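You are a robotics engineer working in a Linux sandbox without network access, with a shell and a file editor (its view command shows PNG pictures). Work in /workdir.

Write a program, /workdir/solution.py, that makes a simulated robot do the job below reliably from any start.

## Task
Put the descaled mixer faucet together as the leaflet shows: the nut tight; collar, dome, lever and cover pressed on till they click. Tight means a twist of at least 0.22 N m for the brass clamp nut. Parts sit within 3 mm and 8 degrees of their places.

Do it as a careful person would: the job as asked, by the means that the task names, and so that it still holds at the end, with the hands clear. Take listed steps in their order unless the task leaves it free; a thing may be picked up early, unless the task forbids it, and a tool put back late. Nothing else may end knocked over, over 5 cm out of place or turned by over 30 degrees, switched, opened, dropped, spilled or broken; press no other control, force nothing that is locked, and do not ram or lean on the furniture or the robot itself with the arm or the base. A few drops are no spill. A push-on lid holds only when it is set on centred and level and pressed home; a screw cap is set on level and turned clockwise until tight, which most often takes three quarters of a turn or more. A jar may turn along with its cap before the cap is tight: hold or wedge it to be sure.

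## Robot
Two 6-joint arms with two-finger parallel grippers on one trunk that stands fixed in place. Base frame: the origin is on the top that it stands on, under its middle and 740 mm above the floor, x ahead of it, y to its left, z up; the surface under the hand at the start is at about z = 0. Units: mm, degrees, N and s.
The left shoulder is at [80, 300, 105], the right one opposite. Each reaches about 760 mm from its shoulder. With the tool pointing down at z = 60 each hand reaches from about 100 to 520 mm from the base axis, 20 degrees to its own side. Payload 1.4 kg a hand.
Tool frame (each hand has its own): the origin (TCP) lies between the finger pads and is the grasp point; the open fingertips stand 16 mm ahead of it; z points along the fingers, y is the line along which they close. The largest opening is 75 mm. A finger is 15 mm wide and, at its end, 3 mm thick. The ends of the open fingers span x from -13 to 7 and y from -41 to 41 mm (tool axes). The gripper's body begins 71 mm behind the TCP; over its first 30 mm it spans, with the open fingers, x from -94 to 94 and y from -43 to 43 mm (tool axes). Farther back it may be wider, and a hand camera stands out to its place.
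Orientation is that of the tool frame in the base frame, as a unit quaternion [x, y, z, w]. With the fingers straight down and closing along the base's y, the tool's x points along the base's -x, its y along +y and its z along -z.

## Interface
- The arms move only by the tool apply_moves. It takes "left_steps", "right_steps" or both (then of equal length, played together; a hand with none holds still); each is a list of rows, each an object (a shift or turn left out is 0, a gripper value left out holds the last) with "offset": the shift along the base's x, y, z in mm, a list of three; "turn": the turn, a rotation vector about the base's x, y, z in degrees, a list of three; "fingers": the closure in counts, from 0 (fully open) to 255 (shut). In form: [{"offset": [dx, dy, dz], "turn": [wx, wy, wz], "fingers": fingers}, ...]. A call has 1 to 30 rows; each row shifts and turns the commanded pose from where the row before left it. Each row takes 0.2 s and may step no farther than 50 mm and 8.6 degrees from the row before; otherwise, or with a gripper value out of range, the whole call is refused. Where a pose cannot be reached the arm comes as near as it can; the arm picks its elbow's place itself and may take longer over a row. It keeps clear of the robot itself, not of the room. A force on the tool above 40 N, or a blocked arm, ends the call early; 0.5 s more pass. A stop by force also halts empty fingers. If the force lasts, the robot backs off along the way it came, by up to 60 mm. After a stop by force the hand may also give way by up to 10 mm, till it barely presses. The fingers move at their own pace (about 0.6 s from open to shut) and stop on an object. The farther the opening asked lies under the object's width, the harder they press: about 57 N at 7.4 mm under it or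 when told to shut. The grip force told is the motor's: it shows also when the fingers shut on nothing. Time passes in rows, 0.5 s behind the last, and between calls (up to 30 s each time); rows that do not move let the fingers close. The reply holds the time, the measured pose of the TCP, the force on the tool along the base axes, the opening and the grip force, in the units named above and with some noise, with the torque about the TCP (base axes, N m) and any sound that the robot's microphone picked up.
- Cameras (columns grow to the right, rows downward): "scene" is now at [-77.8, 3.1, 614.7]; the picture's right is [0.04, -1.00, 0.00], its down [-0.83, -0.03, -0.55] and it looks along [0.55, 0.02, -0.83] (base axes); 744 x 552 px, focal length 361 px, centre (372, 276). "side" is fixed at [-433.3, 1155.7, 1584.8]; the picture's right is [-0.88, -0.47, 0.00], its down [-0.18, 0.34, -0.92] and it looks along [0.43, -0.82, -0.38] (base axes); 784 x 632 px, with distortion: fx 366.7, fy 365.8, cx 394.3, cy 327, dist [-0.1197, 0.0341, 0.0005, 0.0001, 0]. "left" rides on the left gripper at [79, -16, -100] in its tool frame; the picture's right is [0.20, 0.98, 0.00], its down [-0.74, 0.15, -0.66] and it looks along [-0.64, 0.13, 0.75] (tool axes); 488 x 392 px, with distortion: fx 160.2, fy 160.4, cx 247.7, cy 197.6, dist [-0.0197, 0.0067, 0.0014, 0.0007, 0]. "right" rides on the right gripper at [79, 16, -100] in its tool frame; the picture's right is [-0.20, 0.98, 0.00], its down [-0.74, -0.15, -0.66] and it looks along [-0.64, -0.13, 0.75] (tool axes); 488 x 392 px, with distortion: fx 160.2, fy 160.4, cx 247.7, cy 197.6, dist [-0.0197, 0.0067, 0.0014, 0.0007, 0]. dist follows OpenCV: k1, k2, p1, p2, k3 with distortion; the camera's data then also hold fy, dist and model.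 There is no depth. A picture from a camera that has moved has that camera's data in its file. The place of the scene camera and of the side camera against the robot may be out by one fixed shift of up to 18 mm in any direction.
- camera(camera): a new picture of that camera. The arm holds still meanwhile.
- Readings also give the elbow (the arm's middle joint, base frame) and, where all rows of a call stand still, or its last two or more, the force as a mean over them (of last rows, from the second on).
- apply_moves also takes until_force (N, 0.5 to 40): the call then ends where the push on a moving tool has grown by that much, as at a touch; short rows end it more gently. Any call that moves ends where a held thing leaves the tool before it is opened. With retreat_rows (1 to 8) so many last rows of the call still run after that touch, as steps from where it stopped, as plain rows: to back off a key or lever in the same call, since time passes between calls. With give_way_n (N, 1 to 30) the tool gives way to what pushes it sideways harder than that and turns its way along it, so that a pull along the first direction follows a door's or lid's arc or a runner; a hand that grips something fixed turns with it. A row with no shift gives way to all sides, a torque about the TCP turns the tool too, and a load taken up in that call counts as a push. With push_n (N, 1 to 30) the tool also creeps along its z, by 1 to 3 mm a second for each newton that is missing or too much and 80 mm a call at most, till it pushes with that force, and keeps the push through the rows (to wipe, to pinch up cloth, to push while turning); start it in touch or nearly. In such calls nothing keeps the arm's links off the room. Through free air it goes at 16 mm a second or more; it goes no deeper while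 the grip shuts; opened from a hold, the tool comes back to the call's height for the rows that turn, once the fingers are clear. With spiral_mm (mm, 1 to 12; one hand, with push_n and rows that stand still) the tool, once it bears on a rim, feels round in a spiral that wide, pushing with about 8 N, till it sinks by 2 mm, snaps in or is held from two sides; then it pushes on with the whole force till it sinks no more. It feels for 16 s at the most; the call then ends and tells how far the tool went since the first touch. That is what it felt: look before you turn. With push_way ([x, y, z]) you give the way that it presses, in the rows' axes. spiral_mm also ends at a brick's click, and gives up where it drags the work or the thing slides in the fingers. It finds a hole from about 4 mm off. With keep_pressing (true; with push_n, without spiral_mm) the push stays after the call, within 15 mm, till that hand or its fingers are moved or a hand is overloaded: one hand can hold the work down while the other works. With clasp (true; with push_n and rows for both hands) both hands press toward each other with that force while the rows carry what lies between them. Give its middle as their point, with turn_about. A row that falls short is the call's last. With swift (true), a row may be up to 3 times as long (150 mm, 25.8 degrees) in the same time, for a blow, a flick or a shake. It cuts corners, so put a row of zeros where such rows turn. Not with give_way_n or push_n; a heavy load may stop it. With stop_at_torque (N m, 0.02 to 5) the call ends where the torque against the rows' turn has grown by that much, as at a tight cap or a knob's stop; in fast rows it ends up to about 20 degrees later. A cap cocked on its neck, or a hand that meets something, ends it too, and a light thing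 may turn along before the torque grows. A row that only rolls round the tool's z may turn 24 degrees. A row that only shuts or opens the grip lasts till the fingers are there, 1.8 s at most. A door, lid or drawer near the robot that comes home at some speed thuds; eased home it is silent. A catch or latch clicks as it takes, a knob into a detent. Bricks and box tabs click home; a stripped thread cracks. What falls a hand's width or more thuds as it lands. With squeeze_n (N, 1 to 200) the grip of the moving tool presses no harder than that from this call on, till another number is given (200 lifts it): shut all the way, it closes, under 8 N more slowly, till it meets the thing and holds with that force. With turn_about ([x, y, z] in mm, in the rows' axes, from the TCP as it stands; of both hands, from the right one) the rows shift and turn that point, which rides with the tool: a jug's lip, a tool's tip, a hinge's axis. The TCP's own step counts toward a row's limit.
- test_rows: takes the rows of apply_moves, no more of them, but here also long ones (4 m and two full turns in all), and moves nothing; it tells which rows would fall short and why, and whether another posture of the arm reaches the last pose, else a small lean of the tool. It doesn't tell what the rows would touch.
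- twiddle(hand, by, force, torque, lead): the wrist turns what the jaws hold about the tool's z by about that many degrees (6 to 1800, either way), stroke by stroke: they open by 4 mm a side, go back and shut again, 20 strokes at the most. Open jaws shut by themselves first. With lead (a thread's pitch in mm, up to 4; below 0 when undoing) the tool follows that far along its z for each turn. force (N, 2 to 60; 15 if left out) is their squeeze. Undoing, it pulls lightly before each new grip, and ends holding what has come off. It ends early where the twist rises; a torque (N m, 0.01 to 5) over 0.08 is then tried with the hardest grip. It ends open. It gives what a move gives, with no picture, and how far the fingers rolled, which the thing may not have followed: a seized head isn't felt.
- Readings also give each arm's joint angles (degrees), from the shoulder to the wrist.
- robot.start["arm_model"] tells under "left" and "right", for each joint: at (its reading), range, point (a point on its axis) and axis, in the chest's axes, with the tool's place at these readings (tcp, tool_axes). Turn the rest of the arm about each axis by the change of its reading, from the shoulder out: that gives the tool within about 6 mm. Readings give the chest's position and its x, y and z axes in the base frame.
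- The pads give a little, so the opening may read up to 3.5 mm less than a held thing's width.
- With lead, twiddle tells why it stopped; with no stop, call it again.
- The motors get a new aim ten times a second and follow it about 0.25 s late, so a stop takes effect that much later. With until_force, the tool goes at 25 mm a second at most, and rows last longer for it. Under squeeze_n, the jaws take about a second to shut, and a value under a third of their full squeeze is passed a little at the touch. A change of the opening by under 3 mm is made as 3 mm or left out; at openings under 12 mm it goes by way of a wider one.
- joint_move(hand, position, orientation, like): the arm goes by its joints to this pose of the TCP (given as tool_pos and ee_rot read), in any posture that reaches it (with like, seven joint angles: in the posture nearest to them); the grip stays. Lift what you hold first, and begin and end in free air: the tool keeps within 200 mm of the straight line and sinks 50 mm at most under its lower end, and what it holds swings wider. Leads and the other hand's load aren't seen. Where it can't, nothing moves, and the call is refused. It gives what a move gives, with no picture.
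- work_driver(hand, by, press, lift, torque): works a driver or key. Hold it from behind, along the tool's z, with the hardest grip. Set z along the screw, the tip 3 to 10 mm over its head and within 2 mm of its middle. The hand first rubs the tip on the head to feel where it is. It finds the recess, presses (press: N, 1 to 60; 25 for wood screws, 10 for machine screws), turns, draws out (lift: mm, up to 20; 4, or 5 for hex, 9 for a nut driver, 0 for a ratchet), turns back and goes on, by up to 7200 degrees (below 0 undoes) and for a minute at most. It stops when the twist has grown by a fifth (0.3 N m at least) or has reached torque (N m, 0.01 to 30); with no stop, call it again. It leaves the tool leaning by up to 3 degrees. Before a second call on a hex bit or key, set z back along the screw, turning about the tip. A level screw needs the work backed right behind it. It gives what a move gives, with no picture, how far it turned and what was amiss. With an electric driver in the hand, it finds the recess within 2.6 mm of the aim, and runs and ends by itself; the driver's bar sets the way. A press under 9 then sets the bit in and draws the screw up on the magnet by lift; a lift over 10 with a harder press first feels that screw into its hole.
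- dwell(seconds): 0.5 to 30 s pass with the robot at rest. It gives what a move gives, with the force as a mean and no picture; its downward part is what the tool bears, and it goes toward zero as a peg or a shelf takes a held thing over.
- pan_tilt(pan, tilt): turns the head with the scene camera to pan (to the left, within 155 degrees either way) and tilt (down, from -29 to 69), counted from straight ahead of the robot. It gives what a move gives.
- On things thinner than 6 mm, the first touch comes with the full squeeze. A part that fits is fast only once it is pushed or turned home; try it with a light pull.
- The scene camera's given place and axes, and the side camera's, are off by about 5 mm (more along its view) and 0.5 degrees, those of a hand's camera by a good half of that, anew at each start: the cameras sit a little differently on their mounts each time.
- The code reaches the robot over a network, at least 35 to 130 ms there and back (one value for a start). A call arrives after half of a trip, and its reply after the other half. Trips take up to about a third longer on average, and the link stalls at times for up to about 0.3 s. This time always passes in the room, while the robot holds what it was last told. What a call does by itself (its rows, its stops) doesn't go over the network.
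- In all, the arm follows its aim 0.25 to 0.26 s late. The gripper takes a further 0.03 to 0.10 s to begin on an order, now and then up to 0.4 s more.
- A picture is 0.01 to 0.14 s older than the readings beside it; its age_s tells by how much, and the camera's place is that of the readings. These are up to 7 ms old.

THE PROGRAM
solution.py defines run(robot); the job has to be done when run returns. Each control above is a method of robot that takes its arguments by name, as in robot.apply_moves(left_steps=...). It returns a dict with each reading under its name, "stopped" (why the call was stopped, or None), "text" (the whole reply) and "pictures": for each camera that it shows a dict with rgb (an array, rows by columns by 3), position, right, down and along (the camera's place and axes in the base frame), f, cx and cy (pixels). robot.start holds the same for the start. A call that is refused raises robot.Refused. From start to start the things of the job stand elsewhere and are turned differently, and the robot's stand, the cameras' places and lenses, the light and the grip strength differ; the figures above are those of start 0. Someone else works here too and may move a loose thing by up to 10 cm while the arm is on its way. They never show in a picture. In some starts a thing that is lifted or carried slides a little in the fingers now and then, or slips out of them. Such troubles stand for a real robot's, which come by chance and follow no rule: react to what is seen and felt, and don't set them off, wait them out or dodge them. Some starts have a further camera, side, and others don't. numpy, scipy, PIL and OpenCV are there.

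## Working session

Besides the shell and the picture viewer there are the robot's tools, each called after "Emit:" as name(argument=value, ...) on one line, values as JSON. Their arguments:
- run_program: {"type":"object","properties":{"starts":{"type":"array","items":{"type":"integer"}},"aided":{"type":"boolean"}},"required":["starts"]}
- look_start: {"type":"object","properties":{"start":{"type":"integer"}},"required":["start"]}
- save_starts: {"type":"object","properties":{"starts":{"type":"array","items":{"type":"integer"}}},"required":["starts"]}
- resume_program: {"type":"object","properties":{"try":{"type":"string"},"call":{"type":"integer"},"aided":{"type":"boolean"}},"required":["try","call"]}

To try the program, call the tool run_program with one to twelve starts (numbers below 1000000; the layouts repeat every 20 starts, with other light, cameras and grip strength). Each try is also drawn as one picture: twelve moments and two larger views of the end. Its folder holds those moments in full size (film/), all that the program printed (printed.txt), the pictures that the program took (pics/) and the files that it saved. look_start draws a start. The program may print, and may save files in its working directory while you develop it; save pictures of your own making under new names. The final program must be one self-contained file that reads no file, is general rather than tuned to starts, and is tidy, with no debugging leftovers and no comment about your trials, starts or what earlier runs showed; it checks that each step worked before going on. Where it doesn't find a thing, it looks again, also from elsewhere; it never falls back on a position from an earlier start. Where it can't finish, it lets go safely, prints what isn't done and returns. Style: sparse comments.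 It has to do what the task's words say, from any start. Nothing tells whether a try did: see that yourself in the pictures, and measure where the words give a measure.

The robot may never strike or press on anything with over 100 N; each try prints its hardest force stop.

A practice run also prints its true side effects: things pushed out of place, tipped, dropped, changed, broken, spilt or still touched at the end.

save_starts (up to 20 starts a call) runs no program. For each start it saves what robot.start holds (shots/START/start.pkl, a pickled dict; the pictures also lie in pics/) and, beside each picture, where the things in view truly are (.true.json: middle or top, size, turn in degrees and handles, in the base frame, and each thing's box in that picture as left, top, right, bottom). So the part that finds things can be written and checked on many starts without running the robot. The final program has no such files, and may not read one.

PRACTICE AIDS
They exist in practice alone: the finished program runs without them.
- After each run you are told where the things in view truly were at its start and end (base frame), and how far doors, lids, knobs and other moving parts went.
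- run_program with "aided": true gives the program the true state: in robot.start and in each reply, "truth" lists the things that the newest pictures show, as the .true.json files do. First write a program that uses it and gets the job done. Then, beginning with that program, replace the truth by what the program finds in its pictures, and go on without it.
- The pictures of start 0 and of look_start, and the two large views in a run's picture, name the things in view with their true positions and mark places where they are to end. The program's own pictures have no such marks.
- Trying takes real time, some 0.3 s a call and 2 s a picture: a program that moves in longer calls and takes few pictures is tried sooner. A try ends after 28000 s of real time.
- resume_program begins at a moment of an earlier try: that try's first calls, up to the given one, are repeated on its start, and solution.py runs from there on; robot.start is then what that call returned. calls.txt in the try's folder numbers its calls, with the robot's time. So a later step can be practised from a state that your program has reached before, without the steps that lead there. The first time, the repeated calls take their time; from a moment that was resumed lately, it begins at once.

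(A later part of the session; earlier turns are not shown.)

```bash
cd /workdir; for s in 273 277 321 323 324 329 330 283; do echo == $s; grep -E 'swivel|swung' runs/037_start$s/log.txt | sed -E 's/ on \[[^]]*\]//; s/TRUE \[[^]]*\]/TRUE/; s/\| body//g; s/spou //' | cut -c1-130; done
```

```text
== 273
[275] swivel t0.7 y-56.9 TRUE t2 y-58 .70 .74 #41 met=0.55
[823] swivel t2.6 y-58.9 TRUE t1 y-58 .58 .61 #103 met=0.57
[830] swung t2.6 y-58.9 arm=left opening=20.8 miss=33.9 force=[ 6.6 -2.8  2.3]
[838] swivel t2.5 y-26.5 TRUE t1 y-27 .53 .60 #104 met=0.6
[843] swivel t2.4 y-26.6 TRUE t1 y-27 .55 .61 #105 met=0.58
[854] swung t2.4 y-26.6 arm=left opening=22.4 miss=-28.4 force=[-11.6   0.   11.8]
[862] swivel t2.5 y-49.3 TRUE t1 y-48 .54 .61 #106 met=0.57
[869] swung t2.5 y-49.3 arm=left opening=20.8 miss=-5.7 force=[-8.8  1.7  0.5]
[877] swivel t2.4 y-56.0 TRUE t1 y-55 .54 .61 #107 met=0.57
== 277
[180] swivel t0.7 y-54.9 TRUE t2 y-54 .70 .72 #28 met=0.58
[732] swivel t1.7 y-55.0 TRUE t1 y-55 .56 .61 #94 met=0.6
[740] swung t1.7 y-55.0 arm=left opening=21.2 miss=30.0 force=[-3.7 10.6  1. ]
[748] swivel t1.5 y-28.3 TRUE t1 y-33 .50 .54 #95 met=0.61
[753] swivel t1.3 y-28.5 TRUE t1 y-33 .55 .57 #96 met=0.61
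[764] swung t1.3 y-28.5 arm=left opening=22.4 miss=-26.5 force=[-2.2 -3.   9.2]
[772] swivel t1.2 y-46.8 TRUE t1 y-51 .47 .55 #97 met=0.61
[779] swung t1.2 y-46.8 arm=left opening=20.6 miss=-8.2 force=[ 3.7 -5.7  3.7]
[787] swivel t1.2 y-55.1 TRUE t1 y-58 .55 .58 #98 met=0.63
== 321
[225] swivel t0.5 y-56.5 TRUE t2 y-56 .73 .78 #31 met=0.6
[854] swivel t2.1 y-56.3 TRUE t1 y-56 .61 .67 #98 met=0.69
[865] swung t2.1 y-56.3 arm=left opening=21.3 miss=31.3 force=[-5.7 12.4 -5.8]
[873] swivel t1.9 y-30.5 TRUE t1 y-34 .55 .64 #99 met=0.66
[878] swivel t1.7 y-31.1 TRUE t1 y-34 .59 .64 #100 met=0.67
[889] swung t1.7 y-31.1 arm=left opening=20.9 miss=-23.9 force=[ 4.8 -6.4  3.9]
[897] swivel t1.6 y-54.9 TRUE t1 y-56 .60 .63 #101 met=0.69
== 323
[182] swivel t0.4 y-56.1 TRUE t2 y-56 .74 .78 #29 met=0.62
[835] swivel t0.8 y-56.2 TRUE t1 y-55 .61 .62 #97 met=0.69
[842] swung t0.8 y-56.2 arm=left opening=20.6 miss=-7.8 force=[-5.9  6.6 -0.9]
[850] swivel t0.7 y-63.4 TRUE t1 y-63 .62 .61 #98 met=0.66
[855] swivel t0.7 y-63.4 TRUE t1 y-63 .62 .62 #99 met=0.67
[862] swung t0.7 y-63.4 arm=left opening=20.6 miss=8.4 force=[ 1.9 -0.2 -5.2]
[870] swivel t0.7 y-55.4 TRUE t1 y-54 .62 .61 #100 met=0.7
== 324
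[221] swivel t0.2 y-53.1 TRUE t2 y-56 .67 .71 #34 met=0.49
[646] swivel t2.0 y-56.3 TRUE t1 y-56 .52 .55 #85 met=0.68
[653] swung t2.0 y-56.3 arm=left opening=20.8 miss=31.3 force=[-3.4 13.  -0.3]
[661] swivel t1.9 y-27.0 TRUE t1 y-30 .49 .52 #86 met=0.57
[716] swivel t1.5 y-29.5 TRUE t1 y-30 .53 .53 #93 met=0.56
[725] swung t1.5 y-29.5 arm=left opening=20.8 miss=-25.5 force=[ 1.2 -5.1  4.5]
[733] swivel t1.3 y-54.8 TRUE t1 y-55 .57 .53 #94 met=0.65
== 329
[188] swivel t0.8 y-53.7 TRUE t2 y-54 .73 .73 #28 met=0.57
[754] swivel t1.7 y-53.8 TRUE t1 y-54 .56 .62 #92 met=0.67
[762] swung t1.7 y-53.8 arm=left opening=20.7 miss=28.8 force=[7.7 0.3 3. ]
[770] swivel t1.8 y-25.2 TRUE t1 y-29 .53 .60 #93 met=0.6
[775] swivel t1.8 y-25.3 TRUE t1 y-29 .54 .61 #94 met=0.61
[786] swung t1.8 y-25.3 arm=left opening=22.2 miss=-29.7 force=[-12.3  -1.7  11.9]
[794] swivel t1.7 y-46.2 TRUE t1 y-47 .55 .58 #95 met=0.57
[803] swung t1.7 y-46.2 arm=left opening=20.7 miss=-8.8 force=[-7.5  0.9 -0.9]
[811] swivel t1.6 y-55.0 TRUE t1 y-55 .59 .61 #96 met=0.63
== 330
[182] swivel t0.5 y-54.8 TRUE t2 y-54 .67 .73 #30 met=0.64
[565] swivel t2.1 y-54.5 TRUE t1 y-54 .61 .62 #72 met=0.63
[572] swung t2.1 y-54.5 arm=left opening=20.7 miss=29.5 force=[-1.3  7.3  0.3]
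[580] swivel t2.0 y-25.9 TRUE t1 y-27 .63 .65 #73 met=0.69
[850] swivel t0.9 y-26.8 TRUE t1 y-27 .59 .64 #102 met=0.65
[861] swung t0.9 y-26.8 arm=left opening=20.7 miss=-28.2 force=[-6.3  2.6 -4. ]
[869] swivel t0.9 y-54.7 TRUE t1 y-54 .59 .64 #103 met=0.67
== 283
[246] swivel t0.4 y-54.0 TRUE t2 y-53 .72 .69 #35 met=0.54
[2042] swivel t1.7 y-54.3 TRUE t1 y-53 .61 .53 #233 met=0.63
[2051] swung t1.7 y-54.3 arm=left opening=20.8 miss=-9.7 force=[-6.   7.6 -0.2]
[2059] swivel t1.6 y-63.8 TRUE t1 y-62 .59 .51 #234 met=0.56
[2064] swivel t1.5 y-63.5 TRUE t1 y-62 .61 .50 #235 met=0.56
[2072] swung t1.5 y-63.5 arm=left opening=20.8 miss=8.5 force=[ 4.8 -6.1  1.5]
[2080] swivel t1.5 y-55.5 TRUE t1 y-54 .60 .54 #236 met=0.64
```

```bash
cd /workdir; f(){ sed -E 's/ joints=.*//; s/ palm [^T|]*/ /' | cut -c1-175; }; echo == 326; sed -n '/SETBACK/,$p' runs/037_start326/log.txt | grep -v '^  ' | head -n 22 | f; echo == 325; sed -n '/SETBACK/,$p' runs/037_start325/log.txt | grep -v '^  ' | head -n 34 | f
```

```text
== 326
[430] SETBACK the right hand lost what it held
[437] find | body.69(4,5,0,2) yell.68(11,5,0,2) oran.83(-7,-13,0,2) cart.71(16,13,9,3) #60
[441] confirm cart at [ 247.  -153.6    4. ] t0.0 y63.7 TRUE [ 231 -168   -5] t90 y61 | body.68 yell.70 oran.72 #61 met=0.65
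[447] move over cart at [ 247.  -153.6    4. ] t0.0 y63.7 arm=right lean=0 swing=25.6 to=[ 227.  -145.8]
[450] approach cart at [ 246.7 -154.4    4. ] t0.0 y62.7 TRUE [ 231 -168   -5] t90 y61 | body.00 yell.72 oran.58 #62 met=0.69
[454] approach cart at [ 246.8 -154.3    3.9] t0.0 y62.7 TRUE [ 231 -168   -5] t90 y61 | body.00 yell.72 oran.72 #63 met=0.66
[457] gripped cart at [ 246.8 -154.3    3.9] t0.0 y62.7 opening=23.8
[469] find | body.72(4,5,0,2) yell.67(11,5,0,2) oran.78(-5,-6,0,1) cart.77(9,16,8,1) #64
[473] confirm cart at [ 228.5 -145.7    1.6] t10.1 y120.2 TRUE [ 220 -162   -5] t90 y119 | body.68 yell.71 #65 met=0.72
[475] move over cart at [ 228.5 -145.7    1.6] t10.1 y120.2 arm=right lean=-36 swing=75.8 to=[ 244.3 -145.8]
[478] approach cart at [ 227.4 -144.9    1.1] t10.0 y121.1 TRUE [ 220 -162   -5] t90 y119 | body.65 yell.71 #66 met=0.61
[481] approach cart at [ 227.6 -145.8    2.5] t9.4 y120.4 TRUE [ 220 -162   -5] t90 y119 | body.60 yell.70 #67 met=0.63
[485] gripped cart at [ 227.6 -145.8    2.5] t9.4 y120.4 opening=23.5
[497] find | body.60(4,5,0,2) yell.67(11,5,0,2) oran.79(-4,-7,0,1) cart.55(11,4,0,28) #68
[501] find | body.62(4,5,0,2) yell.69(11,6,0,2) oran.70(-4,-6,0,1) cart.49(11,4,0,-48) #69
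[505] find | body.64(4,5,0,2) yell.69(11,6,0,2) oran.79(-4,-6,0,1) cart.57(11,3,0,-47) #70
[509] find | body.64(5,5,0,2) yell.59(11,6,0,2) cart.73(12,-4,-4,4) #71
[513] find | body.65(5,5,0,2) yell.59(11,5,0,2) oran.71(-3,-1,0,1) cart.69(12,2,0,2) #72
[517] find | body.60(5,5,0,2) yell.54(11,5,0,2) cart.67(11,1,0,4) #73
[521] find | body.67(5,5,0,2) yell.66(11,5,0,2) oran.74(-3,-1,0,1) cart.59(12,4,0,3) #74
[525] find | body.59(5,5,0,2) yell.68(11,5,0,2) cart.46(11,4,0,3) #75
[529] find | body.61(4,5,0,2) oran.68(-4,1,0,1) #76
== 325
[294] SETBACK the right hand lost what it held
[301] find | body.66(7,-11,0,-3) yell.59(-8,-10,0,-3) oran.75(19,-28,0,-3) coll.55(-4,-7,0) #46
[305] confirm coll at [ 183.5 -162.3    4. ] t0.0 y179.9 TRUE [ 187 -157    4] t0 y178 | body.58 yell.52 oran.79 #47 met=0.52
[308] plan coll at [ 183.5 -162.3    4. ] t0.0 y179.9 arm=right heading=78.1 lean=26.0 post=55.1 room=25.3
[311] approach coll at [ 182.6 -162.4    4.1] t0.0 y179.9 TRUE [ 187 -157    4] t0 y178 | body.63 yell.55 oran.51 #48 met=0.54
[314] approach coll at [ 198.9 -212.8    3.9] t0.0 y179.9 TRUE [ 216 -164    4] t0 y179 | body.63 yell.53 oran.63 #49 met=0.73
[314] SETBACK the collar is not where it was
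[366] plan coll at [ 198.9 -212.8    3.9] t0.0 y179.9 arm=left heading=-94.8 lean=30.0 post=-13.2 room=29.4
[374] approach coll at [ 211.7 -171.4    4. ] t0.0 y-180.0 TRUE [ 216 -164    4] t0 y179 | body.00 yell.57 #50 met=0.52
[374] SETBACK the collar is not where it was
[378] plan coll at [ 211.7 -171.4    4. ] t0.0 y-180.0 arm=left heading=-72.2 lean=26.0 post=-13.2 room=24.7
[389] approach coll at [ 211.7 -173.7    4. ] t0.0 y-179.9 TRUE [ 216 -164    4] t0 y179 | body.00 yell.51 #51 met=0.43
[394] approach coll at [ 211.7 -173.6    4. ] t0.1 y-179.9 TRUE [ 216 -164    4] t0 y179 | body.00 #52 met=0.47
[401] gripped coll at [ 211.7 -173.6    4. ] t0.1 y-179.9 opening=54.0
[403] lifted coll at [ 213.7 -172.7   58.9] t1.5 y-179.9 TRUE [ 219 -163   58] t1 y178 | #53 met=0.6 opening=54.0
CHECKPOINT 5a call 405 cpu 83
[410] SETBACK the faucet is out of sight
[422] plan coll at [ 210.2 -174.5    4. ] t0.0 y179.6 arm=left heading=-72.4 lean=26.0 post=-13.2 room=24.1
[433] approach coll at [ 210.9 -172.9    4. ] t0.0 y179.6 TRUE [ 216 -165    4] t0 y178 | body.00 yell.54 #54 met=0.43
[436] approach coll at [ 210.9 -172.9    4. ] t0.0 y179.6 TRUE [ 216 -165    4] t0 y178 | body.00 #55 met=0.45
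[441] gripped coll at [ 210.9 -172.9    4. ] t0.0 y179.6 opening=54.0
[443] lifted coll at [ 211.8 -169.3   55.8] t1.7 y179.7 TRUE [ 216 -161   54] t2 y178 | #56 met=0.58 opening=54.0
CHECKPOINT 5a call 445 cpu 94
[450] SETBACK the faucet is out of sight
[462] plan coll at [ 207.7 -175.2    4. ] t0.0 y179.5 arm=left heading=-72.7 lean=26.0 post=-13.2 room=24.1
[473] approach coll at [ 211.9 -170.3    3.9] t0.0 y179.5 TRUE [ 217 -162    4] t0 y178 | body.00 yell.51 #57 met=0.44
[477] approach coll at [ 211.8 -170.3    3.9] t0.0 y179.5 TRUE [ 217 -162    4] t0 y178 | body.00 #58 met=0.45
[484] gripped coll at [ 211.8 -170.3    3.9] t0.0 y179.5 opening=53.8
[486] lifted coll at [ 212.9 -163.4   55.7] t1.4 y179.6 TRUE [ 217 -155   54] t2 y177 | #59 met=0.55 opening=53.8
CHECKPOINT 5a call 488 cpu 104
[493] SETBACK the faucet is out of sight
[507] plan coll at [ 209.1 -172.3    3.9] t0.0 y179.2 arm=left heading=-72.5 lean=26.0 post=-13.2 room=24.1
[518] approach coll at [ 212.6 -168.4    3.9] t0.0 y179.2 TRUE [ 219 -159    4] t0 y178 | body.00 yell.52 #60 met=0.44
[522] approach coll at [ 212.6 -168.4    3.9] t0.0 y179.2 TRUE [ 219 -159    4] t0 y178 | body.00 #61 met=0.46
```

```bash
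cd /workdir; f(){ sed -E 's/ joints=.*//; s/ palm [^T|]*/ /' | cut -c1-150; }; echo == 283; grep -E 'SETBACK|plan |CHECKPOINT [0-9]+ ' runs/037_start283/log.txt | f; echo == 323; grep -B4 -A2 SETBACK runs/037_start323/log.txt | f; echo == 320;  grep -B4 -A3 'SETBACK the right' runs/037_start320/log.txt | f
```

```text
== 283
[33] plan WR at [ 409.7 -327.7   12. ] t0.0 y180.0 arm=right heading=5.5 lean=42.0 post=32.7 room=44.4
CHECKPOINT 0 call 88 cpu 20
[89] plan BR at [ 325.8 -346.    11.9] t0.0 y-180.0 arm=right heading=-9.8 lean=26.0 post=32.7 room=25.5
CHECKPOINT 1 call 129 cpu 27
[130] plan spou at [389.3 204.1   4. ] t0.1 y-178.1 arm=left heading=-26.2 lean=34.0 post=-86.7 room=18.6
[155] SETBACK the left hand is held up
[167] plan spou at [396.5 201.4   4. ] t0.0 y-178.9 arm=left heading=-26.3 lean=34.0 post=-85.9 room=20.7
CHECKPOINT 2 call 246 cpu 49
[247] plan BR at [ 440.7 -463.2   11.9] t0.0 y180.0 arm=right heading=-23.2 lean=26.0 post=32.6 room=25.3
CHECKPOINT 3 call 288 cpu 58
[289] plan WR at [ 358.8 -482.7   12. ] t0.0 y-180.0 arm=right heading=-31.4 lean=26.0 post=32.7 room=26.6
CHECKPOINT 4 call 333 cpu 70
[337] plan coll at [ 241.6 -364.3    4.1] t0.0 y-180.0 arm=right heading=-39.5 lean=26.0 post=32.7 room=24.6
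CHECKPOINT 5 call 376 cpu 76
[400] plan cart at [ 253.8 -437.8    4. ] t0.0 y108.4 arm=right heading=-35.4 lean=38.0 post=32.7 room=30.1
CHECKPOINT 6 call 452 cpu 88
[453] plan nut at [ 273.3 -511.2    4. ] t0.0 y180.0 arm=right heading=-44.7 lean=26.0 post=32.7 room=23.7
[456] SETBACK the nut is not where it was
[460] plan nut at [ 299.4 -497.9    4. ] t0.0 y180.0 arm=right heading=-39.6 lean=26.0 post=32.7 room=24.2
CHECKPOINT 7 call 589 cpu 109
[590] plan dome at [401.6  69.5   4. ] t0.0 y-180.0 arm=left heading=-34.0 lean=38.0 post=-60.5 room=33.7
CHECKPOINT 8 call 636 cpu 124
[641] plan leve at [290.5 111.6   3.9] t0.0 y-178.1 arm=left heading=-19.2 lean=42.0 post=-25.0 room=16.6
[657] SETBACK the left hand finds no free way
[676] plan leve at [297.1 108.4   3.7] t0.0 y-178.0 arm=left heading=-18.9 lean=42.0 post=-24.7 room=13.6
[687] SETBACK the left hand finds no free way
[703] plan leve at [297.2 107.    3.3] t0.0 y-178.0 arm=left heading=-19.1 lean=42.0 post=-25.0 room=14.5
[910] SETBACK the lever does not go on
[930] plan leve at [299.  106.9   3. ] t0.0 y-174.3 arm=left heading=-8.9 lean=46.0 post=-18.6 room=17.8
[1061] SETBACK the lever slid in the grip
[1083] plan leve at [303.4 105.7   3.5] t0.0 y-174.8 arm=left heading=-8.6 lean=46.0 post=-17.7 room=17.1
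[1086] SETBACK the lever is not where it was
[1099] plan leve at [292.  110.9   3.5] t0.0 y-174.7 arm=left heading=-9.2 lean=46.0 post=-18.4 room=16.6
[1285] SETBACK the lever does not go on
[1308] plan leve at [294.6 108.2   4. ] t0.0 y-174.4 arm=left heading=-9.2 lean=46.0 post=-18.7 room=18.2
[1405] SETBACK the left hand is held up
[1423] plan leve at [298.2 107.2   4. ] t0.0 y-173.3 arm=left heading=-9.0 lean=46.0 post=-19.5 room=19.8
CHECKPOINT 9 call 1533 cpu 356
[1534] plan cove at [228.2  45.4   4. ] t0.0 y-180.0 arm=left heading=-66.5 lean=46.0 post=-60.7 room=36.2
[1551] SETBACK the cover slid in the grip
[1559] plan cove at [224.9  59.8   4. ] t0.0 y-180.0 arm=left heading=-55.5 lean=42.0 post=-60.7 room=27.7
[1562] SETBACK the cover is not where it was
[1566] plan cove at [230.6  48.4   4.1] t0.0 y-180.0 arm=left heading=-65.8 lean=46.0 post=-60.7 room=36.7
[1824] SETBACK the cover does not go on
[1834] plan cove at [233.1  45.5   3.9] t0.0 y179.7 arm=left heading=-75.8 lean=42.0 post=-60.7 room=26.4
[1986] SETBACK the left hand is held up
[1998] plan cove at [243.2  41.    3.9] t0.0 y179.7 arm=left heading=-114.7 lean=42.0 post=-60.7 room=26.3
CHECKPOINT 10 call 2059 cpu 489
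== 323
[583] approach leve at [291.7 113.8   3.9] t0.0 y-178.0 TRUE [291 105   4] t0 y-180 | oran.75 #75 met=0.65
[586] approach leve at [292.4 113.9   3.6] t0.0 y-177.9 TRUE [291 105   4] t0 y-180 | oran.63 #76 met=0.61
[593] gripped leve at [292.4 113.9   3.6] t0.0 y-177.9 opening=36.7
[595] lifted leve at [292.4 116.   67.1] t1.0 y-178.4 TRUE [290 107  66] t0 y-180 | #77 met=0.62 opening=36.7
[595] SETBACK the left hand finds no free way
[674] plan leve at [294.5 110.3   3.6] t0.0 y-178.2 arm=right heading=30.3 lean=26.0 post=25.6 room=14.1
[682] approach leve at [292.6 115.5   3.5] t0.0 y-178.7 TRUE [292 105   4] t0 y-180 | body.00 oran.57 #78 met=0.66
== 320
    apply_moves stopped: None | right hand out of reach, approached as far as the arm can: row 1 (row 1: the arm would meet the robot's body; short by
[407] approach cart at [ 257.4 -271.1    3.9] t0.0 y116.0 TRUE [ 265 -269    4] t0 y116 | body.00 #57 met=0.65
    apply_moves stopped: None | right hand out of reach, approached as far as the arm can: row 1 (row 1: the arm would meet the robot's body; short by
    apply_moves stopped: None | right hand out of reach, approached as far as the arm can: row 1 (row 1: the arm would meet the robot's body; short by
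[410] SETBACK the right hand is held up
[424] plan cart at [ 257.4 -271.1    3.9] t0.0 y116.0 arm=right heading=-1.7 lean=30.0 post=36.9 room=23.6
[427] approach cart at [ 257.5 -271.7    3.9] t0.0 y116.2 TRUE [ 265 -269    4] t0 y116 | body.56 yell.57 #58 met=0.65
[430] approach cart at [ 257.5 -271.5    3.9] t0.0 y116.2 TRUE [ 265 -269    4] t0 y116 | body.00 yell.51 #59 met=0.63
```

```bash
cd /workdir; ls; wc -l src/*; cat final.sh; diff -r old/src_032 src | grep -c '^[<>]'
```

```text
__pycache__
build.sh
dev
final.sh
old
pics
runs
shots
solution.py
src
start0
   93 src/a_geometry.py
  152 src/b_shapes.py
  129 src/c_parts.py
  254 src/d_seeing.py
  269 src/e_arm.py
  284 src/f_scene.py
  675 src/g_job.py
 1856 total
#!/bin/bash
cd /workdir; python - <<'PY'
import glob,re
parts=[''.join(l for l in open(f) if not re.match(r'\s*(note|checkpoint)\(',l)).strip('\n') for f in sorted(glob.glob('src/[a-y]_*.py'))]
open('solution.py','w').write('\n\n\n'.join(parts)+'\n')
PY
python -m py_compile solution.py; python dev/unused.py solution.py; wc solution.py
368
```

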